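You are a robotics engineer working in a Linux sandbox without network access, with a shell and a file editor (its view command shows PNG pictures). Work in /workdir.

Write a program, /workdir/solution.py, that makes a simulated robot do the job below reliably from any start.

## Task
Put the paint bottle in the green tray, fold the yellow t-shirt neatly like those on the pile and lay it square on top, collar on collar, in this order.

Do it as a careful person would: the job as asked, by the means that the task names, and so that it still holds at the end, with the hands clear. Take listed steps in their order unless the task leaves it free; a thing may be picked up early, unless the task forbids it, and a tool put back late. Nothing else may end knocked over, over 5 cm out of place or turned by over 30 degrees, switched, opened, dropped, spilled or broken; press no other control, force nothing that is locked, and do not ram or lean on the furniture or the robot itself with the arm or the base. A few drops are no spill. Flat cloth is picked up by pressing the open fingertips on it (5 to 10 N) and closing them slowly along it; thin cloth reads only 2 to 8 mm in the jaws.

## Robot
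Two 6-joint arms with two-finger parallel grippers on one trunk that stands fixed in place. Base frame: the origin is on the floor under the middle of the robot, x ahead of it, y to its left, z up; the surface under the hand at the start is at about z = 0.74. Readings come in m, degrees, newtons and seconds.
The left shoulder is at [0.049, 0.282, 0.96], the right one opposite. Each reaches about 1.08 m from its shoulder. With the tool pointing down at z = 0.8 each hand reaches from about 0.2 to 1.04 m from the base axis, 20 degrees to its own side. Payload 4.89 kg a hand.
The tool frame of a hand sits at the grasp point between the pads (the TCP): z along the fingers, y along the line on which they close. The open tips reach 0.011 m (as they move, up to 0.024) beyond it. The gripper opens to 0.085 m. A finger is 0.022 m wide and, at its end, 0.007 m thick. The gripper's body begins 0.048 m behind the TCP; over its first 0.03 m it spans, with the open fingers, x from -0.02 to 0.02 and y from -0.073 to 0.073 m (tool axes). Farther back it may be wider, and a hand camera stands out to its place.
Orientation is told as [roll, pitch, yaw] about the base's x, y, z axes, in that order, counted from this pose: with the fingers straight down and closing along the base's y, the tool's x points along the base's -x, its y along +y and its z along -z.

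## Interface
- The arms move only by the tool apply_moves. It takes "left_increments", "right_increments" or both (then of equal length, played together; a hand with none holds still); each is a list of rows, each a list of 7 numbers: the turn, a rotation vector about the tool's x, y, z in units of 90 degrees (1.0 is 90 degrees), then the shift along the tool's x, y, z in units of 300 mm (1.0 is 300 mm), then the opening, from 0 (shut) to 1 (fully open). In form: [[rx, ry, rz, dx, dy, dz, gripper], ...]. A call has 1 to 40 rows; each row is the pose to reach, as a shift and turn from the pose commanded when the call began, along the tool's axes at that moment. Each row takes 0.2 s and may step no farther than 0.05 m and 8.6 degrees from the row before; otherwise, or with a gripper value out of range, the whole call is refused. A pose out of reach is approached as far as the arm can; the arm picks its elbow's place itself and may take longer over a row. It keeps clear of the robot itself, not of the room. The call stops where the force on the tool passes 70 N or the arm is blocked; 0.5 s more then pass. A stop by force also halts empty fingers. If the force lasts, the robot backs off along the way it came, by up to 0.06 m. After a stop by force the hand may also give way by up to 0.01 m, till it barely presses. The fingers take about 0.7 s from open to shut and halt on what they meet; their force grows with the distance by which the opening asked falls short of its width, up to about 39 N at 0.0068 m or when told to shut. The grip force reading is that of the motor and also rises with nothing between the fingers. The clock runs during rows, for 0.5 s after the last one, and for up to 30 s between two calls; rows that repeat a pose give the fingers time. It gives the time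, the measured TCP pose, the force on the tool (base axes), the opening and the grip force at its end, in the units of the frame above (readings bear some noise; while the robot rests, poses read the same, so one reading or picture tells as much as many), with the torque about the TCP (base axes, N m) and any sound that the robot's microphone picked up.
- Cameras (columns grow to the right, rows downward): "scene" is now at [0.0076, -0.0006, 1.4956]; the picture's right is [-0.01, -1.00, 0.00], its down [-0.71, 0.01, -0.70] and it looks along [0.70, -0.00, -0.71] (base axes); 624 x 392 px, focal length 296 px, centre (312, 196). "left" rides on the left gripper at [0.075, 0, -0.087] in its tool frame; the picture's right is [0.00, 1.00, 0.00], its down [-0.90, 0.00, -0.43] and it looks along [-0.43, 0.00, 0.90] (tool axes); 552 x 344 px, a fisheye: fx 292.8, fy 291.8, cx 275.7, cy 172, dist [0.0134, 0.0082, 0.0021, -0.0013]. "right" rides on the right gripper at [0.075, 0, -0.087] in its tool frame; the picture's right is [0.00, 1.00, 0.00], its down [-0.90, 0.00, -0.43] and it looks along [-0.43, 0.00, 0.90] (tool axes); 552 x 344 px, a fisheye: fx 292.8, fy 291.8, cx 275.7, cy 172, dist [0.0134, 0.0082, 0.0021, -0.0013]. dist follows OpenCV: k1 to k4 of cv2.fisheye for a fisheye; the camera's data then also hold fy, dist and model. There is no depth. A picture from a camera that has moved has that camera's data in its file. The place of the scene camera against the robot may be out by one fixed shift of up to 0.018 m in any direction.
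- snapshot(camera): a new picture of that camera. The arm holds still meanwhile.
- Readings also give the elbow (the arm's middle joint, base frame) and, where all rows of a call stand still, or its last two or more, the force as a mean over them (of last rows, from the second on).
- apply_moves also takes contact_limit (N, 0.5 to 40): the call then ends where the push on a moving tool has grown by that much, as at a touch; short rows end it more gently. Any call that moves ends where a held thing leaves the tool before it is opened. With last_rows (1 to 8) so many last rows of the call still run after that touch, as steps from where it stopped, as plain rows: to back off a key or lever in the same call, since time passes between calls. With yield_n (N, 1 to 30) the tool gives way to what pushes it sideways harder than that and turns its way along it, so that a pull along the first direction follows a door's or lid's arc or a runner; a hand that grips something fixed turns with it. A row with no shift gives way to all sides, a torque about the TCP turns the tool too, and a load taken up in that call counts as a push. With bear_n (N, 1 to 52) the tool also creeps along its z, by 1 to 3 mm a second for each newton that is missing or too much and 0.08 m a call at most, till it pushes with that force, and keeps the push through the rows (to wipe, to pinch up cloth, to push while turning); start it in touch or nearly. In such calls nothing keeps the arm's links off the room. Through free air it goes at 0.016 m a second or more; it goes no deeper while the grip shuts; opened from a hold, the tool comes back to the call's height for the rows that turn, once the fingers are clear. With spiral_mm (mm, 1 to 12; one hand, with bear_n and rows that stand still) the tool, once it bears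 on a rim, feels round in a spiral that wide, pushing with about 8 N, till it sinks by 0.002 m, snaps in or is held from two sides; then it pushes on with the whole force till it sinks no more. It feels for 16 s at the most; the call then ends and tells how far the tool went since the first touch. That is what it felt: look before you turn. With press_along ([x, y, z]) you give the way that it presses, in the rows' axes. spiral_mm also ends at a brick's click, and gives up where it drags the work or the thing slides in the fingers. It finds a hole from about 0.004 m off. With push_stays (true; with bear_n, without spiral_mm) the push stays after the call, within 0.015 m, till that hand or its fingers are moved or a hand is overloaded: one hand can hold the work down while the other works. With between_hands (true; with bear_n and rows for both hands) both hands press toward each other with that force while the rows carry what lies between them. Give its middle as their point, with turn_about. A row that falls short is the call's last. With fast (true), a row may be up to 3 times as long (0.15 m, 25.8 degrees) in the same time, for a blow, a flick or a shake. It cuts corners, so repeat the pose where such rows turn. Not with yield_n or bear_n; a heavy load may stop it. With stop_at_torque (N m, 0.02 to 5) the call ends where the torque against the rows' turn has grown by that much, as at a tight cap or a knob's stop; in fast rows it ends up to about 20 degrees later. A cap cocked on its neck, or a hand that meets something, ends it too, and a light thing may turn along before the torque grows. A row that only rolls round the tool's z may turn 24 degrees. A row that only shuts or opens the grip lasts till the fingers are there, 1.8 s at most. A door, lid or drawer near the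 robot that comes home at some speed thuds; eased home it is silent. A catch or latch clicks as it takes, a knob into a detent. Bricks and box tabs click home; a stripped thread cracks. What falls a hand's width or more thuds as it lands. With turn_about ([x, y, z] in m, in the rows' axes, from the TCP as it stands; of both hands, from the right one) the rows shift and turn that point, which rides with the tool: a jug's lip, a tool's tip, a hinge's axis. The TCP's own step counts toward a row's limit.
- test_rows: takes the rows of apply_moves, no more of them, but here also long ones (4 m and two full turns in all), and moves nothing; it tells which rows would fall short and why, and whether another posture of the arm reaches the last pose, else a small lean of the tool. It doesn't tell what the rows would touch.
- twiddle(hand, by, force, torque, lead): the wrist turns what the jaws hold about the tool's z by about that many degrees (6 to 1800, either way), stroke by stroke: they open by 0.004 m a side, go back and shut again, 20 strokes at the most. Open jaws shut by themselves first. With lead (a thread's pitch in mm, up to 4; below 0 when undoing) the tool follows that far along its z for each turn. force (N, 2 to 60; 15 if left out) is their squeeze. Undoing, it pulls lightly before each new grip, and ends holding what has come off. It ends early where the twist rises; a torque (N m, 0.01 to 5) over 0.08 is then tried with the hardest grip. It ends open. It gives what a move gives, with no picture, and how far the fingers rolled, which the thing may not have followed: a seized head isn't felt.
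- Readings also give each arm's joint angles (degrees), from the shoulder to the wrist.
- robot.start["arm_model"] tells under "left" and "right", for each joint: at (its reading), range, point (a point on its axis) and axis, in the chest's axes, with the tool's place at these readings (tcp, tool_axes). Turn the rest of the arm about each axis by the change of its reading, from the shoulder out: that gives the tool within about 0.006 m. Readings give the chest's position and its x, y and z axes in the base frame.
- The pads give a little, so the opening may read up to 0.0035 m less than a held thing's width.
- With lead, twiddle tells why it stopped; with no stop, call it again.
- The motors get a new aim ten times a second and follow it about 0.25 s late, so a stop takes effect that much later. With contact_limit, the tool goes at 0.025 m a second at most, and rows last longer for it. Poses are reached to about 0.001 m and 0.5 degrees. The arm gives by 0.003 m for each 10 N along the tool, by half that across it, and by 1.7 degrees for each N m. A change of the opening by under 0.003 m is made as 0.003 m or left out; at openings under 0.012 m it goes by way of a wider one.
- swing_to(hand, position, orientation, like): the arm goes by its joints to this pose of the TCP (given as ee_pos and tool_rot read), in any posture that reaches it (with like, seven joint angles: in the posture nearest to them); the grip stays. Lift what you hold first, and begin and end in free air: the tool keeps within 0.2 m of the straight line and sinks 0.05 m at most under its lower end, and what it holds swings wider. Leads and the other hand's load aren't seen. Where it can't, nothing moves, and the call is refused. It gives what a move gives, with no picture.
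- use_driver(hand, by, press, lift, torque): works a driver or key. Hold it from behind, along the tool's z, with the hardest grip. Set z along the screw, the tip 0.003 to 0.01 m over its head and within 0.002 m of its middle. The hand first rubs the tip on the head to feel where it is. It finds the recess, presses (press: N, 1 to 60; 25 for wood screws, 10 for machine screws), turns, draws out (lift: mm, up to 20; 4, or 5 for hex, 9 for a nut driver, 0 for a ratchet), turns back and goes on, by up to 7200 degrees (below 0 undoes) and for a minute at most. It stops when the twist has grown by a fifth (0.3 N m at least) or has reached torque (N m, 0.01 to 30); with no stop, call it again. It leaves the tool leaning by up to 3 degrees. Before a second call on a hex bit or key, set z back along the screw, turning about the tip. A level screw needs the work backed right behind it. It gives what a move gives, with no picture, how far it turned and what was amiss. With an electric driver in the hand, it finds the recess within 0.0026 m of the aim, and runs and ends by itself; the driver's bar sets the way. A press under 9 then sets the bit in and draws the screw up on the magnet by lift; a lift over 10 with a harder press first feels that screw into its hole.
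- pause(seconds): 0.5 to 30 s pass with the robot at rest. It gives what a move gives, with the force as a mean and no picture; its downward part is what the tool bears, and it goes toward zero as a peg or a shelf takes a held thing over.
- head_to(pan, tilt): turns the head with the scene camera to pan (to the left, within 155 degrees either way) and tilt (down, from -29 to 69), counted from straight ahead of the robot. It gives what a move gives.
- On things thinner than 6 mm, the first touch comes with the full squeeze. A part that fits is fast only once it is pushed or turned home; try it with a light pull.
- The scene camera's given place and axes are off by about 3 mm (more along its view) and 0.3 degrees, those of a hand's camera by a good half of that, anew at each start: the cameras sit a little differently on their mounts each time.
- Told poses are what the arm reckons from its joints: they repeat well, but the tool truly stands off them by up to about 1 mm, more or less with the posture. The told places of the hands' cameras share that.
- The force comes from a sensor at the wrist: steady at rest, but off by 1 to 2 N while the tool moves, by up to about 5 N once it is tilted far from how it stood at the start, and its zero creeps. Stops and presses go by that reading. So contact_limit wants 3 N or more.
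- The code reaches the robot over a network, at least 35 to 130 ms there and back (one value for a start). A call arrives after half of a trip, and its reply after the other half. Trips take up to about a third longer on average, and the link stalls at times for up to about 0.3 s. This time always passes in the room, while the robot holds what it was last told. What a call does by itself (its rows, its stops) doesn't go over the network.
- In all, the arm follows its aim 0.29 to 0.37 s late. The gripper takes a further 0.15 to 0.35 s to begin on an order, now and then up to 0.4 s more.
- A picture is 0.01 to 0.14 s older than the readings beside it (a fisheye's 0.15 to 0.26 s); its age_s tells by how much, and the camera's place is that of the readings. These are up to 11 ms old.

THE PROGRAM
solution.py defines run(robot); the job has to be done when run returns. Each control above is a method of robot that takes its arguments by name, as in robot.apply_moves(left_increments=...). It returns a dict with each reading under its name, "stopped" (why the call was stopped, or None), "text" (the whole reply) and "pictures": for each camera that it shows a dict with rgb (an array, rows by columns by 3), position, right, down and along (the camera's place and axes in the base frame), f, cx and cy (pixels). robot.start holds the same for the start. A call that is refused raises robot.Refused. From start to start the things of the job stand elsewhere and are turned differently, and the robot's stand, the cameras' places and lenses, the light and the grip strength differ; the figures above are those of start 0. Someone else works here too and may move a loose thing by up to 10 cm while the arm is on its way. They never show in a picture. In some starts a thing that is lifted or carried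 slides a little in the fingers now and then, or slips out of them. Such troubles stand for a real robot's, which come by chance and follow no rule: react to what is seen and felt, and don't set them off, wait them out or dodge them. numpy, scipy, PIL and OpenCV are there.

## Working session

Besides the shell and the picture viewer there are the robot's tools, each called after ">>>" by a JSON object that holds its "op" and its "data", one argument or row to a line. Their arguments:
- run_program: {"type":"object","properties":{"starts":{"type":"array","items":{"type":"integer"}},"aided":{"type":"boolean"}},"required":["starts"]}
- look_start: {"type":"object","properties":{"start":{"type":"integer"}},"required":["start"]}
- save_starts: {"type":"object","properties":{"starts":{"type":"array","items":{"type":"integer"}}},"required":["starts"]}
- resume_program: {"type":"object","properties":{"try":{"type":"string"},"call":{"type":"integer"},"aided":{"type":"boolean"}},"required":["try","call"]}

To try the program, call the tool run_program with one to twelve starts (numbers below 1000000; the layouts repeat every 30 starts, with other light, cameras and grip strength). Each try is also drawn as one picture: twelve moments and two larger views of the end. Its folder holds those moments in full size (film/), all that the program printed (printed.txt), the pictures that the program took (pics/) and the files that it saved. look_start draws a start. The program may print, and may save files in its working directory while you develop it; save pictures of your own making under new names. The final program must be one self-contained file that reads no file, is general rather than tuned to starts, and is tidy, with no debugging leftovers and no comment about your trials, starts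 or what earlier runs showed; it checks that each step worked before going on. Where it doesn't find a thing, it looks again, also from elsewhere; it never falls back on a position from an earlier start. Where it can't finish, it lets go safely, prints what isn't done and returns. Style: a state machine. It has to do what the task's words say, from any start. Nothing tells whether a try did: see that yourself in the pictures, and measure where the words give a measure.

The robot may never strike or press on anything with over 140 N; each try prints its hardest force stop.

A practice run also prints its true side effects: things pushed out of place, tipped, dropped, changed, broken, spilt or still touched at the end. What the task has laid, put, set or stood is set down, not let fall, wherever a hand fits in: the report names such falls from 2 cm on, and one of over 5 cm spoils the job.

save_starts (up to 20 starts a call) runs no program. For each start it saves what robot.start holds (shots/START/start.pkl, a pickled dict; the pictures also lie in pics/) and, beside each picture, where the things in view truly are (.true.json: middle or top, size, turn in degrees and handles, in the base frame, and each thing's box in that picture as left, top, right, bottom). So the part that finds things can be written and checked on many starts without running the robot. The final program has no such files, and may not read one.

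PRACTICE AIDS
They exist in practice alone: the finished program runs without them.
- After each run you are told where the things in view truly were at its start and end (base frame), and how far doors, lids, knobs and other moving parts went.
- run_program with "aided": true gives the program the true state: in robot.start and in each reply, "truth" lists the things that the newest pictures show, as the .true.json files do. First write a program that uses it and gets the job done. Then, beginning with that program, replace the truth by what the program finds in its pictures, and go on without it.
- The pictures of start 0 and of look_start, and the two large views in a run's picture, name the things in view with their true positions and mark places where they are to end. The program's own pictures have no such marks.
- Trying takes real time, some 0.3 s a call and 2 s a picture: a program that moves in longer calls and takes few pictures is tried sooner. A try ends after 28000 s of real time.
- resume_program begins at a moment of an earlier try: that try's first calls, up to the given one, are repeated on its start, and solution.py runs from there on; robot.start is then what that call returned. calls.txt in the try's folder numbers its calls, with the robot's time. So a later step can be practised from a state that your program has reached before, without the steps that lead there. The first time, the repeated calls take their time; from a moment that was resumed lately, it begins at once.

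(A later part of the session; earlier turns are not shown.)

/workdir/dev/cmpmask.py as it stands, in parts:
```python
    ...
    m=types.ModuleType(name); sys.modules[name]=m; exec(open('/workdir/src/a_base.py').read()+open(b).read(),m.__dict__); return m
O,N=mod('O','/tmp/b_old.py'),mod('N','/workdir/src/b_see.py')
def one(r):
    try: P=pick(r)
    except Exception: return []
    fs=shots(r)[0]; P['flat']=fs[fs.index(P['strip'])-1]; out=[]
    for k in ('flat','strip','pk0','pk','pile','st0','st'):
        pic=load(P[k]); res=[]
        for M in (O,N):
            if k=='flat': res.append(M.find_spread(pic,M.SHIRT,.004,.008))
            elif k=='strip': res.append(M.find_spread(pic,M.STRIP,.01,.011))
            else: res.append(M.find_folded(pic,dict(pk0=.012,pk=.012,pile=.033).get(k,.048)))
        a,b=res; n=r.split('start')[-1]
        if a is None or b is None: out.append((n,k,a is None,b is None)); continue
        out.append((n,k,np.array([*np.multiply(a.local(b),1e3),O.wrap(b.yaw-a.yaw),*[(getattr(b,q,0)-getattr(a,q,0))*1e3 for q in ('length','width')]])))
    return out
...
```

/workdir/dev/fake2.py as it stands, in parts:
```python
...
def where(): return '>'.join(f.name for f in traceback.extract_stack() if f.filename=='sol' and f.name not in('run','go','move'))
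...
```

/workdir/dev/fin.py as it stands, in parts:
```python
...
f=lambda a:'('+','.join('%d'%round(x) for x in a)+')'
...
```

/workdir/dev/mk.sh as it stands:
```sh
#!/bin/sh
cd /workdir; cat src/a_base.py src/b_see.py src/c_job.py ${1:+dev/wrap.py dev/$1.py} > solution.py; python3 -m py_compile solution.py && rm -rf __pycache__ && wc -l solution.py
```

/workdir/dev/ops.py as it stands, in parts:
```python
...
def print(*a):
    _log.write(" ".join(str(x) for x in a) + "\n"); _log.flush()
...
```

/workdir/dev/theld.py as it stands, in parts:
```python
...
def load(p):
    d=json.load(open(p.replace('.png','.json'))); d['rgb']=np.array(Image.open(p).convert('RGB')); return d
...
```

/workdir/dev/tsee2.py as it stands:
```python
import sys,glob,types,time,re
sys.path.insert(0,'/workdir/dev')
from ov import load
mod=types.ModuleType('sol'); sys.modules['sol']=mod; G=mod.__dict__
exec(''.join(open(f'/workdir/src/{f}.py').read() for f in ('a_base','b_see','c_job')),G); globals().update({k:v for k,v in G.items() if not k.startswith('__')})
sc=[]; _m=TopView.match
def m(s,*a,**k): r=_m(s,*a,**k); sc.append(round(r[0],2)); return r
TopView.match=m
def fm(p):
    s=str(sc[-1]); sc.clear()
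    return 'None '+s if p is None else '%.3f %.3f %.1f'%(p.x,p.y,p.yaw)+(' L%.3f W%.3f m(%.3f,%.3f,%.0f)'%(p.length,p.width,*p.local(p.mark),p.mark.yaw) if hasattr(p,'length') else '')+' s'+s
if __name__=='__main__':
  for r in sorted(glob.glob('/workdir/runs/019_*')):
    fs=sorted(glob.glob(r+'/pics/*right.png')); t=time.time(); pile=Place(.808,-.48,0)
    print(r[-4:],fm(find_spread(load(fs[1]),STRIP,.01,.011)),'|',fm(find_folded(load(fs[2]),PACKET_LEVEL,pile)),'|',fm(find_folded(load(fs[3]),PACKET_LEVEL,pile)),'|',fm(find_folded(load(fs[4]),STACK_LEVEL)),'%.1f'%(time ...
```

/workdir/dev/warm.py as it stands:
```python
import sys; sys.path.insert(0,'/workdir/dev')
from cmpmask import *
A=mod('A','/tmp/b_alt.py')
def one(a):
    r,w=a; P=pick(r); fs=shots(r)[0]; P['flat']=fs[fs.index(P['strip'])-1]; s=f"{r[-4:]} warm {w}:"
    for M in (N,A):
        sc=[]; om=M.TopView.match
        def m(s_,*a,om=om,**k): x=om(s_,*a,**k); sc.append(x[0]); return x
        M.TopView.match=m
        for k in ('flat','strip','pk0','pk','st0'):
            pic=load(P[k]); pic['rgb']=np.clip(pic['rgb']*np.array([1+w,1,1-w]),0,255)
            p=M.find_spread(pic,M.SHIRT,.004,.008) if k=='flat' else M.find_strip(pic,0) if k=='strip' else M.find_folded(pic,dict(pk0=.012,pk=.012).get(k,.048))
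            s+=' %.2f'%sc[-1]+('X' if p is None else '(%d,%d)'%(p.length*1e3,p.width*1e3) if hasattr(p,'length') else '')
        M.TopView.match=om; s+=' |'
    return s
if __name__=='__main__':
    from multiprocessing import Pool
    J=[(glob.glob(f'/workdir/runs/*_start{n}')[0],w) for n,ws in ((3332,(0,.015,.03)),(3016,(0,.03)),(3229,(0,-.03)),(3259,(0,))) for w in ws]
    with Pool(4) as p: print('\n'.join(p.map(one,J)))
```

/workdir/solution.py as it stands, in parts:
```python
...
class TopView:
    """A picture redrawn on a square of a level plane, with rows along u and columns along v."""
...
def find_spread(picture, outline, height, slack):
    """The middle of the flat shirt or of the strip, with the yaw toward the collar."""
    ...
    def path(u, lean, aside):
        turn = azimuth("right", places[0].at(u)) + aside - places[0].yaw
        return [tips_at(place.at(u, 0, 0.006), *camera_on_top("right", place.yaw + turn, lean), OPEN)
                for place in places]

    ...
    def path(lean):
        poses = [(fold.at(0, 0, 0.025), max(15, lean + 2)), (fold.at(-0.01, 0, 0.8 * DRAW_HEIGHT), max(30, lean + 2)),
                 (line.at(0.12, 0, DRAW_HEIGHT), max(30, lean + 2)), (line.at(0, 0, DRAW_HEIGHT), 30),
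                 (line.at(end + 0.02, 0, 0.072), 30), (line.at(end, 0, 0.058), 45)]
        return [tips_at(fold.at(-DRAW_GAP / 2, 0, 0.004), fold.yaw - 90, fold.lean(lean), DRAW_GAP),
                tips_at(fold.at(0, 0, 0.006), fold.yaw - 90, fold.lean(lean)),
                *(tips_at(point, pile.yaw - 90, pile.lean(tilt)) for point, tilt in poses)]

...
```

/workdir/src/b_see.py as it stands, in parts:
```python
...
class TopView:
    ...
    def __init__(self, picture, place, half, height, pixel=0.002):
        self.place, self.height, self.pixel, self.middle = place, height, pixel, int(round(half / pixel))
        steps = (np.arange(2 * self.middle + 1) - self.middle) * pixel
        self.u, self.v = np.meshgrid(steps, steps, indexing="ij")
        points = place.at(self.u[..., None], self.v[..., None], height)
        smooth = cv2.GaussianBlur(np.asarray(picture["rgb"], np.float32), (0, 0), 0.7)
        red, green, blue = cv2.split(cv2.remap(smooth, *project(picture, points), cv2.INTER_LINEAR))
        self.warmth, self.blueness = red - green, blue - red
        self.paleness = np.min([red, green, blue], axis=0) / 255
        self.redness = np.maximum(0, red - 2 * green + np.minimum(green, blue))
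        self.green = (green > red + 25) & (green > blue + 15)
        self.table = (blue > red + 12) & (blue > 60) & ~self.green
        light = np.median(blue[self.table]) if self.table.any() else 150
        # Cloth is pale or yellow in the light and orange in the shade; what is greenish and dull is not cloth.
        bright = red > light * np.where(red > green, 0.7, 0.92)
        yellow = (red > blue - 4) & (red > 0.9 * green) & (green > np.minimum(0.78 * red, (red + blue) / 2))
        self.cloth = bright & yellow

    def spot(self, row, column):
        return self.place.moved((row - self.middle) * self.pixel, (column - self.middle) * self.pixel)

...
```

```bash
cd /workdir; cp src/b_see.py /tmp/b_old.py; python3 - <<'E'
p='src/b_see.py'; s=open(p).read()
s=s.replace('blue > red + 12','blue > red + 5')
a=s.index("        # Cloth is pale"); b=s.index("    def spot(")
s=s[:a]+'''        # Cloth is yellow, orange in the shade and white in glare; what is greenish and dull is not cloth.
        bright = red > light * np.where(red > green, 0.7, 0.92)
        warm = (red > blue + np.where(red > 240, -4, 12)) & (red > 0.9 * green)
        self.cloth = bright & warm & (green > np.minimum(0.78 * red, (red + blue) / 2))

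'''+s[b:]
open(p,'w').write(s)
E
sed -i 's/for M in (N,A):/for M in (N,):/' dev/warm.py; sed -i 's/M.find_spread(pic,M.STRIP,.01,.011)/M.find_strip(pic,0)/' dev/cmpmask.py; python3 dev/warm.py; python3 dev/cmpmask.py
```

```text
3332 warm 0: 0.85 0.75 0.77(187,150) 0.78(186,150) 0.83(189,170) |
3332 warm 0.015: 0.78 0.73 0.71(186,151) 0.71(186,150) 0.76(189,171) |
3332 warm 0.03: 0.69 0.69 0.68(185,151) 0.67(187,151) 0.66(189,170) |
3016 warm 0: 0.87 0.80 0.84(182,161) 0.84(183,158) 0.82(193,164) |
3016 warm 0.03: 0.76 0.74 0.74(183,162) 0.74(184,159) 0.73(194,164) |
3229 warm 0: 0.92 0.76 0.87(181,160) 0.86(182,161) 0.81(192,167) |
3229 warm -0.03: 0.70 0.65 0.84(180,158) 0.84(182,160) 0.78(192,166) |
3259 warm 0: 0.92 0.84 0.95(176,162) 0.94(180,166) 0.90(183,172) |
none: [('3235', 'flat', True, True)]
flat 107 median [ 0.  0. -0.  0.  0.] p95 [1.4 2.  0.1 0.  0. ]
strip 108 median [ 0.  0. -0.  0.  0.] p95 [2.  2.  0.2 0.  0. ]
pk0 108 median [-0.3  0.  -0.   0.   0. ] p95 [0.6 1.  0.5 1.  1. ]
pk 108 median [ 0. -0. -0.  0.  0.] p95 [0.5 1.  0.4 1.  1. ]
pile 108 median [ 0.   0.  -0.1  0.   0. ] p95 [0.5 1.  0.2 1.  2. ]
st0 108 median [-0.   0.  -0.1 -1.   0. ] p95 [0.5 1.  0.4 2.  2. ]
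st 108 median [-0. -0. -0.  0. -1.] p95 [0.5 1.  0.2 1.6 2. ]
[]
```

```bash
cd /workdir; cat > dev/flat2.py <<'E'
import sys,pickle; sys.path.insert(0,'/workdir/dev')
from cmpmask import *
def one(f):
    pic=pickle.load(open(f,'rb')) if f.endswith('pkl') else load(f); r=[]
    for M in (O,N):
        sc=[]; om=M.TopView.match
        def m(s_,*a,om=om,**k): x=om(s_,*a,**k); sc.append(x[0]); return x
        M.TopView.match=m; p=M.find_spread(pic,M.SHIRT,.004,.008); M.TopView.match=om; r+=[round(sc[-1],2),p and round(p.yaw)]
    return r+[f.split('/')[3]]
if __name__=='__main__':
    from multiprocessing import Pool
    fs=glob.glob('/workdir/runs/*/v*_flatt-shirt.pkl')
    fs+=[sorted(glob.glob(r+'/pics/0*_right.png'))[1] for k in '027,030,031,038,040,041,043,046,047'.split(',') for r in glob.glob(f'/workdir/runs/{k}_*')]
    with Pool(4) as p: R=p.map(one,fs)
    print(len(R),'lowest new',sorted(R,key=lambda x:x[2])[:6]); print('worst change',sorted(R,key=lambda x:x[2]-x[0])[:4]); print('yaw',max(abs(x[3] or 0) for x in R))
E
python3 dev/flat2.py; sh dev/mk.sh; awk 'length>120' solution.py; python3 dev/fake2.py 5 13 27 | cut -c1-150; cp solution.py dev/final_048.py; diff dev/final_047.py solution.py
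```

```text
188 lowest new [[0.61, 0, 0.66, 0, '030_start3016'], [0.65, 0, 0.67, 0, '031_start3108'], [0.65, 0, 0.67, 0, '047_start3378'], [0.68, 0, 0.68, 0, '047_start3368'], [0.68, 0, 0.69, 0, '030_start3005'], [0.69, 0, 0.69, 0, '031_start3096']]
worst change [[0.74, 0, 0.69, 0, '040_start3229'], [0.79, 0, 0.78, 0, '031_start3110'], [0.71, 0, 0.7, 0, '041_start3245'], [0.74, 0, 0.73, 0, '043_start3259']]
yaw 1
988 solution.py
5 t=343 calls=97 B r45 | shift -0.035 lean 24 | (0.195, 0.21) | slide() 32 | slide() 34 | draw 22 | Done.
13 t=342 calls=95 B r45 | shift -0.008 lean 16 | (0.21, 0.21) | slide() 30 | slide() 34 | draw 16 | Done.
27 t=318 calls=96 B r45 | shift -0.012 lean 8 | (0.195, 0.21) | slide() 38 | TAPE -0.003 | draw 16 | Done.
395c395
<         self.table = (blue > red + 12) & (blue > 60) & ~self.green
---
>         self.table = (blue > red + 5) & (blue > 60) & ~self.green
397c397
<         # Cloth in the shade is warm in colour; what is both greenish and dull is not cloth.
---
>         # Cloth is yellow, orange in the shade and white in glare; what is greenish and dull is not cloth.
399c399,400
<         self.cloth = bright & (red > blue - 4) & (red > 0.9 * green) & (green > 0.78 * red)
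---
>         warm = (red > blue + np.where(red > 240, -4, 12)) & (red > 0.9 * green)
>         self.cloth = bright & warm & (green > np.minimum(0.78 * red, (red + blue) / 2))
445c446
< def find_spread(picture, outline, height, slack):
---
> def find_spread(picture, outline, height, slack, yaws=range(0, 360, 6)):
448c449
<     rough = view.match(view.cloth, outline, range(0, 360, 6), 0.013)[1]
---
>     rough = view.match(view.cloth, outline, yaws, 0.013)[1]
453a455,459
> def find_strip(picture, yaw):
>     """The strip's outline is much alike both ways round, so it is sought near the yaw it was laid with."""
>     return find_spread(picture, STRIP, 0.01, 0.011, yaw + np.arange(-60, 61, 6))
> 
> 
576c582
< PRINT_BACK, PRINT_ASIDE, PRINT_TWIST, STACK_TOP = 0.027, 0.002, 2, 0.049
---
> PRINT_BACK, PRINT_ASIDE, PRINT_TWIST, STACK_TOP = 0.024, 0.002, 2, 0.049
680c686
<     end = DRAW_BITE - 0.015 - pile.length / 2
---
>     end = DRAW_BITE - 0.012 - pile.length / 2
749c755
<             "strip": (lambda picture: find_spread(picture, STRIP, 0.01, 0.011), 0.47),
---
>             "strip": (lambda picture: find_strip(picture, self.seen["strip"].yaw), 0.47),
```

>>> {"op": "run_program", "data": {
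  "starts": [3392,3395,3401,3404,3406,3407,3409,3412,3414,3416,3417,3418]
}}

```text
start 3392: the program ran to its end; ended at 300 s after 115 calls; force stops 0; side effects: none; picture: runs/048_start3392/film.png
truly, at the start (base frame, m): paint bottle middle [0.867, -0.293, 0.79], turned -91.0 degrees; green tray inside top [0.799, 0.205, 0.744], turned -95.0 degrees; yellow t-shirt middle [0.849, -0.075, 0.742], its own corners (two of the hem, then the upper outer ends) [[0.666, 0.059, 0.742], [0.666, -0.21, 0.745], [0.936, -0.285, 0.743], [0.937, 0.134, 0.743]], the middle of its top edge [1.01, -0.075, 0.742], 100% lying open; folded yellow t-shirt middle [0.779, -0.481, 0.77], turned -88.0 degrees; folded yellow t-shirt middle [0.776, -0.478, 0.75], turned -90.0 degrees; green tray middle [0.799, 0.205, 0.75], turned -95.0 degrees
truly, at the end (base frame, m): paint bottle middle [0.799, 0.206, 0.794], turned -58.0 degrees; green tray inside top [0.799, 0.205, 0.744], turned -95.0 degrees; yellow t-shirt middle [0.771, -0.48, 0.791], its own corners (two of the hem, then the upper outer ends) [[0.846, -0.46, 0.79], [0.855, -0.533, 0.79], [0.806, -0.43, 0.794], [0.814, -0.518, 0.788]], the middle of its top edge [0.86, -0.475, 0.787], 28% lying open; folded yellow t-shirt middle [0.783, -0.482, 0.77], turned -88.0 degrees; folded yellow t-shirt middle [0.779, -0.479, 0.75], turned -91.0 degrees; paint pot strip middle [0.81, 0.65, 0.748], turned -12.0 degrees
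Done.

start 3395: the program ran to its end; ended at 288 s after 107 calls; force stops 0; side effects: none; picture: runs/048_start3395/film.png
truly, at the start (base frame, m): paint bottle middle [0.809, -0.27, 0.79], turned -75.0 degrees; green tray inside top [0.81, 0.201, 0.744], turned -117.0 degrees; yellow t-shirt middle [0.899, -0.075, 0.742], its own corners (two of the hem, then the upper outer ends) [[0.716, 0.059, 0.742], [0.716, -0.21, 0.745], [0.986, -0.285, 0.743], [0.987, 0.134, 0.743]], the middle of its top edge [1.06, -0.075, 0.742], 100% lying open; green tray middle [0.81, 0.201, 0.75], turned -117.0 degrees; folded yellow t-shirt middle [0.822, -0.492, 0.77], turned -89.0 degrees; folded yellow t-shirt middle [0.818, -0.489, 0.75], turned -91.0 degrees
truly, at the end (base frame, m): paint bottle middle [0.81, 0.204, 0.794], turned -45.0 degrees; green tray inside top [0.81, 0.201, 0.744], turned -117.0 degrees; yellow t-shirt middle [0.81, -0.49, 0.792], its own corners (two of the hem, then the upper outer ends) [[0.891, -0.471, 0.789], [0.885, -0.519, 0.79], [0.848, -0.445, 0.794], [0.851, -0.53, 0.792]], the middle of its top edge [0.895, -0.488, 0.787], 27% lying open; folded yellow t-shirt middle [0.82, -0.492, 0.77], turned -88.0 degrees; folded yellow t-shirt middle [0.818, -0.489, 0.75], turned -91.0 degrees; paint pot strip middle [0.86, 0.65, 0.748], turned -12.0 degrees
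Done.

start 3401: the program ran to its end; ended at 284 s after 109 calls; force stops 0; side effects: none; picture: runs/048_start3401/film.png
truly, at the start (base frame, m): paint bottle middle [0.7, -0.205, 0.79], turned -59.0 degrees; green tray inside top [0.706, 0.276, 0.744], turned -70.0 degrees; yellow t-shirt middle [0.799, 0.025, 0.742], its own corners (two of the hem, then the upper outer ends) [[0.617, 0.16, 0.742], [0.616, -0.11, 0.745], [0.886, -0.185, 0.743], [0.887, 0.234, 0.743]], the middle of its top edge [0.96, 0.025, 0.742], 100% lying open; folded yellow t-shirt middle [0.737, -0.387, 0.77], turned -92.0 degrees; folded yellow t-shirt middle [0.733, -0.387, 0.75], turned -94.0 degrees; green tray middle [0.706, 0.276, 0.75], turned -70.0 degrees
truly, at the end (base frame, m): paint bottle middle [0.704, 0.281, 0.794], turned -26.0 degrees; green tray inside top [0.706, 0.276, 0.744], turned -70.0 degrees; yellow t-shirt middle [0.733, -0.384, 0.792], its own corners (two of the hem, then the upper outer ends) [[0.814, -0.345, 0.788], [0.803, -0.414, 0.791], [0.776, -0.345, 0.794], [0.765, -0.414, 0.791]], the middle of its top edge [0.822, -0.389, 0.782], 28% lying open; folded yellow t-shirt middle [0.736, -0.387, 0.77], turned -92.0 degrees; folded yellow t-shirt middle [0.733, -0.387, 0.75], turned -94.0 degrees; green tray middle [0.706, 0.276, 0.75], turned -70.0 degrees; paint pot strip middle [0.76, 0.75, 0.748], turned -12.0 degrees; long wall middle [0.633, -0.83, 0.762], turned 90.0 degrees; long wall middle [0.685, -0.83, 0.762], turned -90.0 degrees
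Done.

start 3404: the program ran to its end; ended at 304 s after 115 calls; force stops 0; side effects: none; picture: runs/048_start3404/film.png
truly, at the start (base frame, m): paint bottle middle [0.738, -0.298, 0.79], turned -83.0 degrees; green tray inside top [0.737, 0.165, 0.744], turned -87.0 degrees; yellow t-shirt middle [0.849, -0.075, 0.742], its own corners (two of the hem, then the upper outer ends) [[0.666, 0.059, 0.742], [0.666, -0.21, 0.745], [0.936, -0.285, 0.743], [0.937, 0.134, 0.743]], the middle of its top edge [1.01, -0.075, 0.742], 100% lying open; green tray middle [0.737, 0.165, 0.75], turned -87.0 degrees; folded yellow t-shirt middle [0.851, -0.471, 0.77], turned -68.0 degrees; folded yellow t-shirt middle [0.846, -0.464, 0.75], turned -71.0 degrees
truly, at the end (base frame, m): paint bottle middle [0.74, 0.162, 0.794], turned -52.0 degrees; green tray inside top [0.737, 0.165, 0.744], turned -87.0 degrees; yellow t-shirt middle [0.841, -0.474, 0.792], its own corners (two of the hem, then the upper outer ends) [[0.911, -0.427, 0.786], [0.924, -0.49, 0.79], [0.858, -0.417, 0.797], [0.887, -0.499, 0.789]], the middle of its top edge [0.922, -0.436, 0.785], 26% lying open; paint pot strip middle [0.81, 0.65, 0.748], turned -12.0 degrees; folded yellow t-shirt middle [0.867, -0.47, 0.77], turned -70.0 degrees; folded yellow t-shirt middle [0.861, -0.462, 0.75], turned -72.0 degrees
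Done.

start 3406: the program ran to its end; ended at 326 s after 120 calls; force stops 0; side effects: none; picture: runs/048_start3406/film.png
truly, at the start (base frame, m): paint bottle middle [0.693, -0.184, 0.79], turned -54.0 degrees; green tray inside top [0.878, 0.316, 0.744], turned -89.0 degrees; yellow t-shirt middle [0.849, 0.025, 0.742], its own corners (two of the hem, then the upper outer ends) [[0.667, 0.159, 0.742], [0.666, -0.11, 0.745], [0.936, -0.185, 0.743], [0.937, 0.234, 0.743]], the middle of its top edge [1.01, 0.025, 0.742], 100% lying open; folded yellow t-shirt middle [0.865, -0.351, 0.77], turned -82.0 degrees; folded yellow t-shirt middle [0.863, -0.344, 0.75], turned -85.0 degrees; green tray middle [0.878, 0.316, 0.75], turned -89.0 degrees
truly, at the end (base frame, m): paint bottle middle [0.877, 0.317, 0.794], turned -20.0 degrees; green tray inside top [0.878, 0.316, 0.744], turned -89.0 degrees; yellow t-shirt middle [0.861, -0.357, 0.792], its own corners (two of the hem, then the upper outer ends) [[0.939, -0.349, 0.789], [0.944, -0.393, 0.789], [0.895, -0.304, 0.795], [0.901, -0.41, 0.79]], the middle of its top edge [0.947, -0.346, 0.79], 26% lying open; folded yellow t-shirt middle [0.865, -0.351, 0.77], turned -82.0 degrees; folded yellow t-shirt middle [0.863, -0.344, 0.75], turned -85.0 degrees; long wall middle [0.683, -0.83, 0.762], turned 90.0 degrees; paint pot strip middle [0.81, 0.75, 0.748], turned -12.0 degrees; long wall middle [0.735, -0.83, 0.762], turned -90.0 degrees
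Done.

start 3407: the program ran to its end; ended at 283 s after 109 calls; force stops 0; side effects: none; picture: runs/048_start3407/film.png
truly, at the start (base frame, m): paint bottle middle [0.807, -0.247, 0.79], turned -58.0 degrees; green tray inside top [0.744, 0.256, 0.744], turned -94.0 degrees; yellow t-shirt middle [0.799, -0.025, 0.742], its own corners (two of the hem, then the upper outer ends) [[0.617, 0.11, 0.742], [0.616, -0.16, 0.745], [0.886, -0.235, 0.743], [0.887, 0.184, 0.743]], the middle of its top edge [0.96, -0.025, 0.742], 100% lying open; green tray middle [0.744, 0.256, 0.75], turned -94.0 degrees; long wall middle [0.633, -0.88, 0.762], turned 90.0 degrees; folded yellow t-shirt middle [0.736, -0.447, 0.77], turned -101.0 degrees; folded yellow t-shirt middle [0.733, -0.451, 0.75], turned -103.0 degrees; long wall middle [0.685, -0.88, 0.762], turned -90.0 degrees
truly, at the end (base frame, m): paint bottle middle [0.743, 0.258, 0.794], turned -25.0 degrees; green tray inside top [0.744, 0.256, 0.744], turned -94.0 degrees; yellow t-shirt middle [0.729, -0.447, 0.792], its own corners (two of the hem, then the upper outer ends) [[0.815, -0.447, 0.788], [0.798, -0.499, 0.79], [0.778, -0.409, 0.795], [0.752, -0.501, 0.791]], the middle of its top edge [0.813, -0.461, 0.788], 26% lying open; folded yellow t-shirt middle [0.736, -0.447, 0.77], turned -101.0 degrees; folded yellow t-shirt middle [0.733, -0.451, 0.75], turned -103.0 degrees; paint pot strip middle [0.76, 0.7, 0.748], turned -12.0 degrees; green tray middle [0.744, 0.256, 0.75], turned -94.0 degrees
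Done.

start 3409: the program ran to its end; ended at 288 s after 114 calls; force stops 0; side effects: none; picture: runs/048_start3409/film.png
truly, at the start (base frame, m): paint bottle middle [0.752, -0.14, 0.79], turned -110.0 degrees; green tray inside top [0.688, 0.299, 0.744], turned -108.0 degrees; yellow t-shirt middle [0.799, 0.075, 0.742], its own corners (two of the hem, then the upper outer ends) [[0.617, 0.21, 0.742], [0.616, -0.06, 0.745], [0.886, -0.135, 0.743], [0.887, 0.284, 0.743]], the middle of its top edge [0.96, 0.075, 0.742], 100% lying open; folded yellow t-shirt middle [0.758, -0.31, 0.77], turned -96.0 degrees; folded yellow t-shirt middle [0.755, -0.312, 0.75], turned -98.0 degrees; green tray middle [0.688, 0.299, 0.75], turned -108.0 degrees
truly, at the end (base frame, m): paint bottle middle [0.687, 0.304, 0.794], turned -79.0 degrees; green tray inside top [0.688, 0.299, 0.744], turned -108.0 degrees; yellow t-shirt middle [0.752, -0.306, 0.792], its own corners (two of the hem, then the upper outer ends) [[0.831, -0.291, 0.79], [0.824, -0.332, 0.791], [0.802, -0.279, 0.795], [0.785, -0.351, 0.791]], the middle of its top edge [0.835, -0.323, 0.786], 28% lying open; green tray middle [0.688, 0.299, 0.75], turned -108.0 degrees; folded yellow t-shirt middle [0.76, -0.304, 0.77], turned -92.0 degrees; long wall middle [0.633, -0.78, 0.762], turned 90.0 degrees; folded yellow t-shirt middle [0.757, -0.304, 0.75], turned -95.0 degrees; long wall middle [0.685, -0.78, 0.762], turned -90.0 degrees; end wall middle [0.733, -0.805, 0.762], turned -90.0 degrees; paint pot strip middle [0.76, 0.8, 0.748], turned -12.0 degrees
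Done.

start 3412: the program ran to its end; ended at 310 s after 117 calls; force stops 0; side effects: none; picture: runs/048_start3412/film.png
truly, at the start (base frame, m): paint bottle middle [0.701, -0.248, 0.79], turned -67.0 degrees; green tray inside top [0.719, 0.261, 0.744], turned -68.0 degrees; yellow t-shirt middle [0.799, -0.025, 0.742], its own corners (two of the hem, then the upper outer ends) [[0.617, 0.11, 0.742], [0.616, -0.16, 0.745], [0.886, -0.235, 0.743], [0.887, 0.184, 0.743]], the middle of its top edge [0.96, -0.025, 0.742], 100% lying open; green tray middle [0.719, 0.261, 0.75], turned -68.0 degrees; folded yellow t-shirt middle [0.767, -0.439, 0.77], turned -73.0 degrees; folded yellow t-shirt middle [0.763, -0.431, 0.75], turned -76.0 degrees
truly, at the end (base frame, m): paint bottle middle [0.72, 0.263, 0.794], turned -32.0 degrees; green tray inside top [0.719, 0.261, 0.744], turned -68.0 degrees; yellow t-shirt middle [0.763, -0.439, 0.792], its own corners (two of the hem, then the upper outer ends) [[0.833, -0.407, 0.79], [0.843, -0.465, 0.79], [0.789, -0.381, 0.796], [0.805, -0.467, 0.793]], the middle of its top edge [0.849, -0.415, 0.784], 27% lying open; folded yellow t-shirt middle [0.767, -0.439, 0.77], turned -73.0 degrees; folded yellow t-shirt middle [0.763, -0.431, 0.75], turned -76.0 degrees; paint pot strip middle [0.76, 0.7, 0.748], turned -12.0 degrees; green tray middle [0.719, 0.261, 0.75], turned -68.0 degrees
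Done.

start 3414: the program ran to its end; ended at 357 s after 134 calls; force stops 0; side effects: none; picture: runs/048_start3414/film.png
truly, at the start (base frame, m): paint bottle middle [0.673, -0.325, 0.79], turned -59.0 degrees; green tray inside top [0.766, 0.169, 0.744], turned -64.0 degrees; yellow t-shirt middle [0.798, -0.125, 0.742], its own corners (two of the hem, then the upper outer ends) [[0.616, 0.01, 0.742], [0.616, -0.26, 0.745], [0.886, -0.335, 0.743], [0.886, 0.084, 0.743]], the middle of its top edge [0.959, -0.125, 0.742], 100% lying open; green tray middle [0.766, 0.169, 0.75], turned -64.0 degrees; folded yellow t-shirt middle [0.81, -0.517, 0.77], turned -94.0 degrees; folded yellow t-shirt middle [0.806, -0.518, 0.75], turned -97.0 degrees; paint pot strip middle [0.76, 0.6, 0.748], turned -12.0 degrees
truly, at the end (base frame, m): paint bottle middle [0.767, 0.172, 0.794], turned -15.0 degrees; green tray inside top [0.766, 0.169, 0.744], turned -64.0 degrees; yellow t-shirt middle [0.803, -0.514, 0.791], its own corners (two of the hem, then the upper outer ends) [[0.891, -0.48, 0.79], [0.878, -0.539, 0.791], [0.842, -0.477, 0.794], [0.835, -0.561, 0.79]], the middle of its top edge [0.886, -0.526, 0.791], 28% lying open; paint pot strip middle [0.76, 0.6, 0.748], turned -12.0 degrees; folded yellow t-shirt middle [0.811, -0.52, 0.77], turned -96.0 degrees; folded yellow t-shirt middle [0.808, -0.521, 0.75], turned -98.0 degrees
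Trying again: stopped in row 2 (right hand): the held thing left the tool; the commanded pose is now the measured one
Done.

start 3416: the program ran to its end; ended at 279 s after 105 calls; force stops 0; side effects: none; picture: runs/048_start3416/film.png
truly, at the start (base frame, m): paint bottle middle [0.755, -0.222, 0.79], turned -65.0 degrees; green tray inside top [0.683, 0.19, 0.744], turned -84.0 degrees; yellow t-shirt middle [0.799, -0.025, 0.742], its own corners (two of the hem, then the upper outer ends) [[0.617, 0.11, 0.742], [0.616, -0.16, 0.745], [0.886, -0.235, 0.743], [0.887, 0.184, 0.743]], the middle of its top edge [0.96, -0.025, 0.742], 100% lying open; green tray middle [0.683, 0.19, 0.75], turned -84.0 degrees; folded yellow t-shirt middle [0.761, -0.448, 0.77], turned -96.0 degrees; folded yellow t-shirt middle [0.757, -0.45, 0.75], turned -98.0 degrees
truly, at the end (base frame, m): paint bottle middle [0.685, 0.191, 0.794], turned -34.0 degrees; green tray inside top [0.683, 0.19, 0.744], turned -84.0 degrees; yellow t-shirt middle [0.746, -0.445, 0.791], its own corners (two of the hem, then the upper outer ends) [[0.841, -0.418, 0.79], [0.823, -0.478, 0.79], [0.784, -0.405, 0.794], [0.757, -0.51, 0.785]], the middle of its top edge [0.834, -0.46, 0.788], 28% lying open; folded yellow t-shirt middle [0.761, -0.448, 0.77], turned -96.0 degrees; folded yellow t-shirt middle [0.757, -0.45, 0.75], turned -98.0 degrees; paint pot strip middle [0.76, 0.7, 0.748], turned -12.0 degrees; green tray middle [0.683, 0.19, 0.75], turned -84.0 degrees
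Done.

start 3417: the program ran to its end; ended at 267 s after 106 calls; force stops 0; side effects: none; picture: runs/048_start3417/film.png
truly, at the start (base frame, m): paint bottle middle [0.784, -0.308, 0.79], turned -72.0 degrees; green tray inside top [0.744, 0.088, 0.744], turned -75.0 degrees; yellow t-shirt middle [0.848, -0.125, 0.742], its own corners (two of the hem, then the upper outer ends) [[0.666, 0.009, 0.742], [0.666, -0.26, 0.745], [0.936, -0.335, 0.743], [0.936, 0.084, 0.743]], the middle of its top edge [1.009, -0.125, 0.742], 100% lying open; green tray middle [0.744, 0.088, 0.75], turned -75.0 degrees; folded yellow t-shirt middle [0.894, -0.488, 0.77], turned -94.0 degrees; folded yellow t-shirt middle [0.891, -0.489, 0.75], turned -97.0 degrees
truly, at the end (base frame, m): paint bottle middle [0.745, 0.091, 0.794], turned -43.0 degrees; green tray inside top [0.744, 0.088, 0.744], turned -75.0 degrees; yellow t-shirt middle [0.889, -0.49, 0.791], its own corners (two of the hem, then the upper outer ends) [[0.971, -0.482, 0.789], [0.956, -0.539, 0.79], [0.935, -0.449, 0.795], [0.935, -0.541, 0.79]], the middle of its top edge [0.976, -0.499, 0.786], 27% lying open; paint pot strip middle [0.81, 0.6, 0.748], turned -12.0 degrees; folded yellow t-shirt middle [0.897, -0.489, 0.77], turned -94.0 degrees; folded yellow t-shirt middle [0.895, -0.489, 0.75], turned -97.0 degrees
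Done.

start 3418: the program ran to its end; ended at 328 s after 123 calls; force stops 0; side effects: none; picture: runs/048_start3418/film.png
truly, at the start (base frame, m): paint bottle middle [0.641, -0.298, 0.79], turned -82.0 degrees; green tray inside top [0.734, 0.217, 0.744], turned -92.0 degrees; yellow t-shirt middle [0.799, -0.075, 0.742], its own corners (two of the hem, then the upper outer ends) [[0.616, 0.06, 0.742], [0.616, -0.21, 0.745], [0.886, -0.285, 0.743], [0.887, 0.134, 0.743]], the middle of its top edge [0.96, -0.075, 0.742], 100% lying open; green tray middle [0.734, 0.217, 0.75], turned -92.0 degrees; folded yellow t-shirt middle [0.819, -0.44, 0.77], turned -66.0 degrees; folded yellow t-shirt middle [0.814, -0.433, 0.75], turned -68.0 degrees
truly, at the end (base frame, m): paint bottle middle [0.735, 0.218, 0.794], turned -47.0 degrees; green tray inside top [0.734, 0.217, 0.744], turned -92.0 degrees; yellow t-shirt middle [0.815, -0.438, 0.791], its own corners (two of the hem, then the upper outer ends) [[0.873, -0.377, 0.789], [0.892, -0.436, 0.79], [0.84, -0.384, 0.794], [0.869, -0.457, 0.79]], the middle of its top edge [0.893, -0.402, 0.784], 28% lying open; folded yellow t-shirt middle [0.819, -0.44, 0.77], turned -66.0 degrees; paint pot strip middle [0.76, 0.65, 0.748], turned -12.0 degrees; folded yellow t-shirt middle [0.814, -0.433, 0.75], turned -68.0 degrees; green tray middle [0.734, 0.217, 0.75], turned -92.0 degrees
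Done.
```

```bash
cd /workdir && cmp solution.py dev/final_048.py && echo same && python3 dev/fin.py 048 st | sed 's/ | st0.*| st/ | st/'
```

```text
same
3392 L2 pk0(176,165) berth(225,4,3)(177,162) strokes 2 | st (185,169) mk(-26,1,2) over[fold,collar,R,L](3,5,2,6)
3395 L5 pk0(178,158) berth(223,3,1)(182,159) strokes 1 | st (185,166) mk(-31,4,1) over[fold,collar,R,L](8,-1,0,4)
3401 L11 pk0(180,165) berth(225,1,3)(187,159) strokes 1 | st (191,170) mk(-19,2,1) over[fold,collar,R,L](2,12,2,4)
3404 L14 pk0(174,156) berth(225,5,1)(179,150) strokes 2 | st (183,158) mk(-28,5,1) over[fold,collar,R,L](0,6,2,-6)
3406 L16 pk0(171,155) berth(206,2,-1)(175,150) strokes 2 | st (183,162) mk(-25,-1,0) over[fold,collar,R,L](-1,8,6,-6)
3407 L17 pk0(175,157) berth(224,0,2)(180,154) strokes 1 | st (185,163) mk(-28,-1,1) over[fold,collar,R,L](1,5,4,-2)
3409 L19 pk0(181,162) berth(224,5,2)(182,159) strokes 2 | st (189,167) mk(-24,0,0) over[fold,collar,R,L](5,6,2,2)
3412 L22 pk0(180,156) berth(224,2,3)(185,153) strokes 2 | st (189,162) mk(-23,4,-1) over[fold,collar,R,L](4,10,2,-4)
3414 L24 pk0(173,164) berth(224,7,4)(176,159) strokes 3 | st (183,170) mk(-28,-1,3) over[fold,collar,R,L](2,4,4,4)
3416 L26 pk0(175,157) berth(225,4,0)(179,155) strokes 1 | st (185,168) mk(-30,4,0) over[fold,collar,R,L](6,1,0,4)
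3417 L27 pk0(181,154) berth(206,4,0)(186,155) strokes 1 | st (187,166) mk(-23,1,1) over[fold,collar,R,L](1,9,6,-2)
3418 L28 pk0(180,161) berth(223,4,2)(185,158) strokes 3 | st (184,169) mk(-21,3,5) over[fold,collar,R,L](0,9,-4,8)
```

```bash
cd /workdir && cat dev/fin.py && ls && ls tries 2>/dev/null | tail -20
```

```text
"""fin.py NNN col... : sheet from an unaided run's own pictures. col = strip, pk0, pk, pile, st0, st (last). prints measures"""
import sys,glob,re,os
sys.path.insert(0,'/workdir/dev')
from tsee2 import *
from PIL import Image
def shots(r):
    fs=[f for f in sorted(glob.glob(r+'/pics/*.png')) if not os.path.basename(f).startswith('000')]
    gaps=[]; n=0
    for l in open(r+'/calls.txt'):
        if 'snapshot' in l: gaps.append(n); n=0
        elif 'apply_moves' in l: n+=1
    assert len(gaps)==len(fs),(r,len(gaps),len(fs))
    return fs,gaps
def pick(r):
    fs,gaps=shots(r); out={}
    # the draw: a long run of moves that follows two plain looks
    ds=[i for i in range(3,len(fs)) if gaps[i]>=7 and gaps[i-1]<=2 and gaps[i-2]<=2 and gaps[i-3]>=5]
    d=ds[-1]; out.update(st0=fs[d],pk=fs[d-1],pile=fs[d-2]); e=d
    while e+1<len(fs) and gaps[e+1]>=3: e+=1
    out['st']=fs[e]; out['st1']=fs[max(d,e-1)]; out['n']=e-d
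    big=[i for i in range(d) if gaps[i]>=7 and i+1<d]
    k=[i for i in big if i-1 in big][-1]; out['pk0']=fs[k]; out['strip']=fs[k-1]
    return out
def draw(pic,p,lev,label,half=.12,px=.0009,L=.089):
    n=266; px=2*half/n; t=half-np.arange(n)*px; U,V=np.meshgrid(t,t,indexing='ij')
    im=cv2.remap(np.ascontiguousarray(pic['rgb']),*project(pic,p.at(U[...,None],V[...,None],lev)),cv2.INTER_CUBIC)
    im=(255*(im/255.)**1.6).astype(np.uint8)
    for e,c in ((0,(255,0,255)),(.025,(0,255,255))):
        a,b=L+e,.0815+e; cv2.rectangle(im,(int((half-b)/px),int((half-a)/px)),(int((half+b)/px),int((half+a)/px)),c,1)
    cv2.putText(im,label,(3,n-4),0,.45,(255,255,255),1); return im
f=lambda a:'('+','.join('%d'%round(x) for x in a)+')'
def one(a):
    r,cols=a; n=r.split('start')[-1]
    try: P=pick(r)
    except Exception as e: return n+' no draw '+repr(e),[np.zeros((266,266,3),np.uint8)]*len(cols)
    pics={k:load(v) for k,v in P.items() if k!='n'}
    cam=lambda k:below_camera(pics[k])
    pile=find_folded(pics['pile'],PILE_LEVEL); pk=find_folded(pics['pk'],PACKET_LEVEL)
    # tell the two apart: the packet is the farther one
    if pile is None or pk is None or pile.distance(pk)<.1:
        a=pile or pk; b=find_folded(pics['pk'],PACKET_LEVEL,a)
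        if b.x>a.x: pk=b; pile=find_folded(pics['pile'],PILE_LEVEL,pk)
        else: pile=find_folded(pics['pile'],PILE_LEVEL,a); pk=find_folded(pics['pk'],PACKET_LEVEL,pile)
    elif pile.x>pk.x: pile,pk=find_folded(pics['pile'],PILE_LEVEL,pile),find_folded(pics['pk'],PACKET_LEVEL,pk)
    pk0=find_folded(pics['pk0'],PACKET_LEVEL,pile)
    s=f"{n} L{int(n)%30} pk0{f([pk0.length*1e3,pk0.width*1e3])} berth{f([*np.multiply(pile.local(pk),1e3),wrap(pk.yaw-pile.yaw)])}{f([pk.length*1e3,pk.width*1e3])} strokes {P['n']}"
    for k in ('st0','st'):
        st=find_folded(pics[k],STACK_LEVEL); u,v=TopView(pics[k],pile,.14,STACK_LEVEL,.001).cloth_border()
        s+=f" | {k}"
        if st: s+=f" {f([st.length*1e3,st.width*1e3])} mk{f([*np.multiply(pile.local(st.mark),1e3),wrap(st.mark.yaw-pile.yaw)])}"
        s+=f" over[fold,collar,R,L]{f([-u.min()*1e3-89,u.max()*1e3-89,-v.min()*1e3-81.5,v.max()*1e3-81.5])}"
    T=[]
    for c in cols:
        if c=='strip': T.append(draw(pics[c],find_spread(pics[c],STRIP,.01,.011),.01,n+' '+c,half=.2,L=.178))
        else: T.append(draw(pics[c],dict(pk0=pk0,pk=pk).get(c,pile),dict(pk0=.012,pk=.012,pile=.033).get(c,.048),n+' '+c))
    return s,T
if __name__=='__main__':
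    from multiprocessing import Pool
    runs=sorted(sum((glob.glob(f'/workdir/runs/{k}_*') for k in sys.argv[1].split(',')),[]),key=lambda p:int(p.split('start')[-1])); cols=sys.argv[2:] or ['st']
    with Pool(4) as p: R=p.map(one,[(r,cols) for r in runs])
    for s,_ in R: print(s)
    rows=[]
    for i in range(0,len(R),6):
        for c in range(len(cols)):
            row=[T[c] for _,T in R[i:i+6]]; rows.append(np.hstack(row+[row[0]*0]*(6-len(row))))
    Image.fromarray(np.vstack(rows)).save('/workdir/pics/o.png')
dev
pics
runs
shots
solution.py
src
src_043
src_ctx5
start0
summ.py
```

View /workdir/pics/o.png

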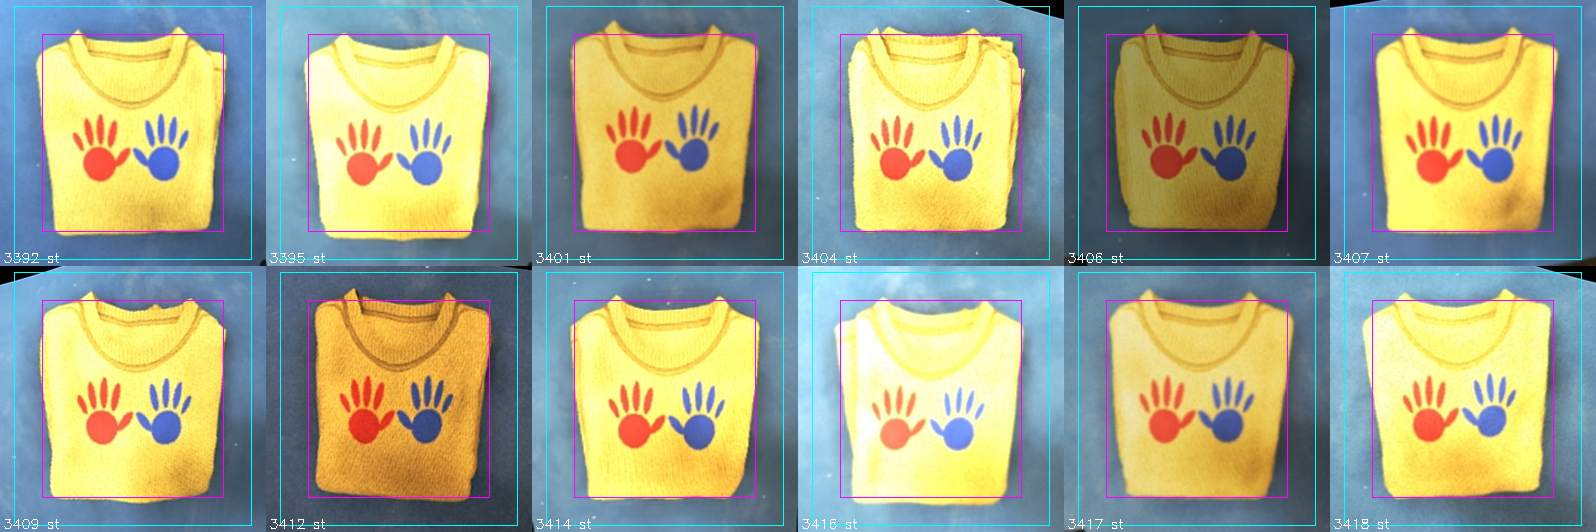

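```bash
cd /workdir && ls -d runs/048_* && ls runs/048_*3404 runs/048_*3404/film runs/048_*3404/pics && cat runs/048_*3404/printed.txt | tail -30
```

```text
runs/048_start3392
runs/048_start3395
runs/048_start3401
runs/048_start3404
runs/048_start3406
runs/048_start3407
runs/048_start3409
runs/048_start3412
runs/048_start3414
runs/048_start3416
runs/048_start3417
runs/048_start3418
runs/048_start3404:
calls.txt
film
film.png
pics
printed.txt
solution.py

runs/048_start3404/film:
00_0s.png
01_26s.png
02_43s.png
03_59s.png
04_89s.png
05_110s.png
06_134s.png
07_169s.png
08_201s.png
09_237s.png
10_272s.png
11_304s.png

runs/048_start3404/pics:
000_left.json
000_left.png
000_right.json
000_right.png
000_scene.json
000_scene.png
004_right.json
004_right.png
008_left.json
008_left.png
012_right.json
012_right.png
015_right.json
015_right.png
027_right.json
027_right.png
036_left.json
036_left.png
039_left.json
039_left.png
043_right.json
043_right.png
059_right.json
059_right.png
074_right.json
074_right.png
078_right.json
078_right.png
081_right.json
081_right.png
090_right.json
090_right.png
100_right.json
100_right.png
103_right.json
103_right.png
106_right.json
106_right.png
117_right.json
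117_right.png
126_right.json
126_right.png
136_right.json
136_right.png
139_left.json
139_left.png
142_left.json
142_left.png
Done.
```

View /workdir/runs/048_start3404/film.png

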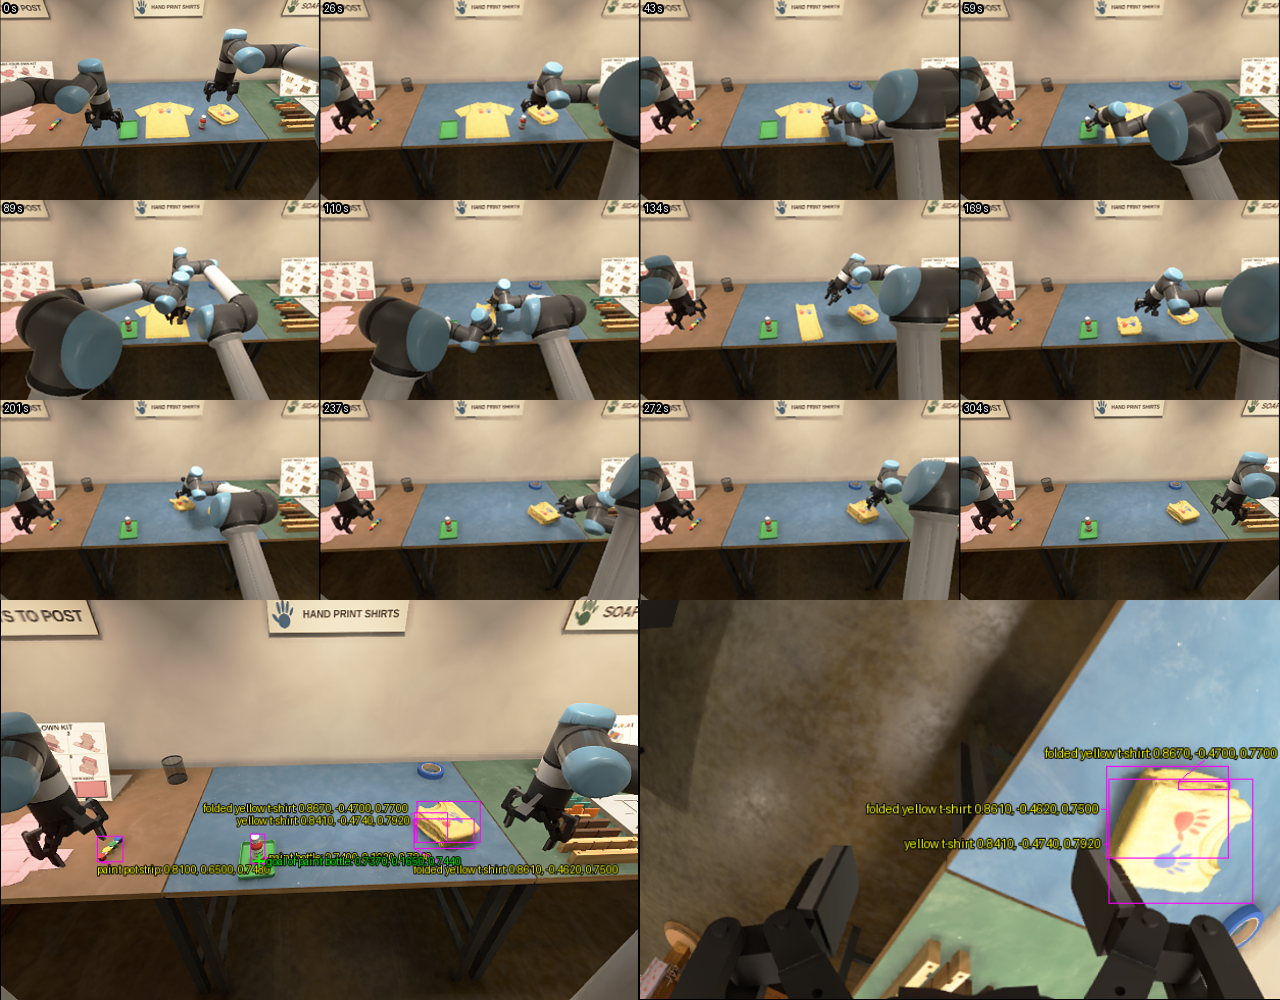

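```bash
cd /workdir && cat runs/048_start3404/calls.txt | sed -n 76,145p | cut -c1-170
```

```text
76 211.8 s pause
77 211.8 s snapshot
78 214.6 s apply_moves
79 215.6 s pause
80 215.7 s snapshot
81 218.6 s apply_moves
82 219.6 s pause
83 219.7 s snapshot
84 224.6 s apply_moves
85 225.9 s apply_moves
86 227.1 s apply_moves
87 229.3 s apply_moves
88 235.0 s apply_moves
89 237.5 s apply_moves
90 242.5 s apply_moves
91 243.6 s pause
92 243.6 s snapshot
93 251.2 s apply_moves
94 252.5 s apply_moves
95 253.7 s apply_moves
96 255.0 s apply_moves
97 256.4 s apply_moves
98 263.3 s apply_moves
99 264.3 s pause
100 264.4 s snapshot
101 271.8 s apply_moves
102 274.0 s apply_moves
103 275.3 s apply_moves
104 277.7 s apply_moves
105 279.2 s apply_moves
106 286.0 s apply_moves
107 287.1 s pause
108 287.1 s snapshot
109 295.1 s apply_moves
110 296.2 s pause
111 296.2 s snapshot
112 298.1 s apply_moves
113 299.1 s pause
114 299.2 s snapshot
115 303.5 s apply_moves
```

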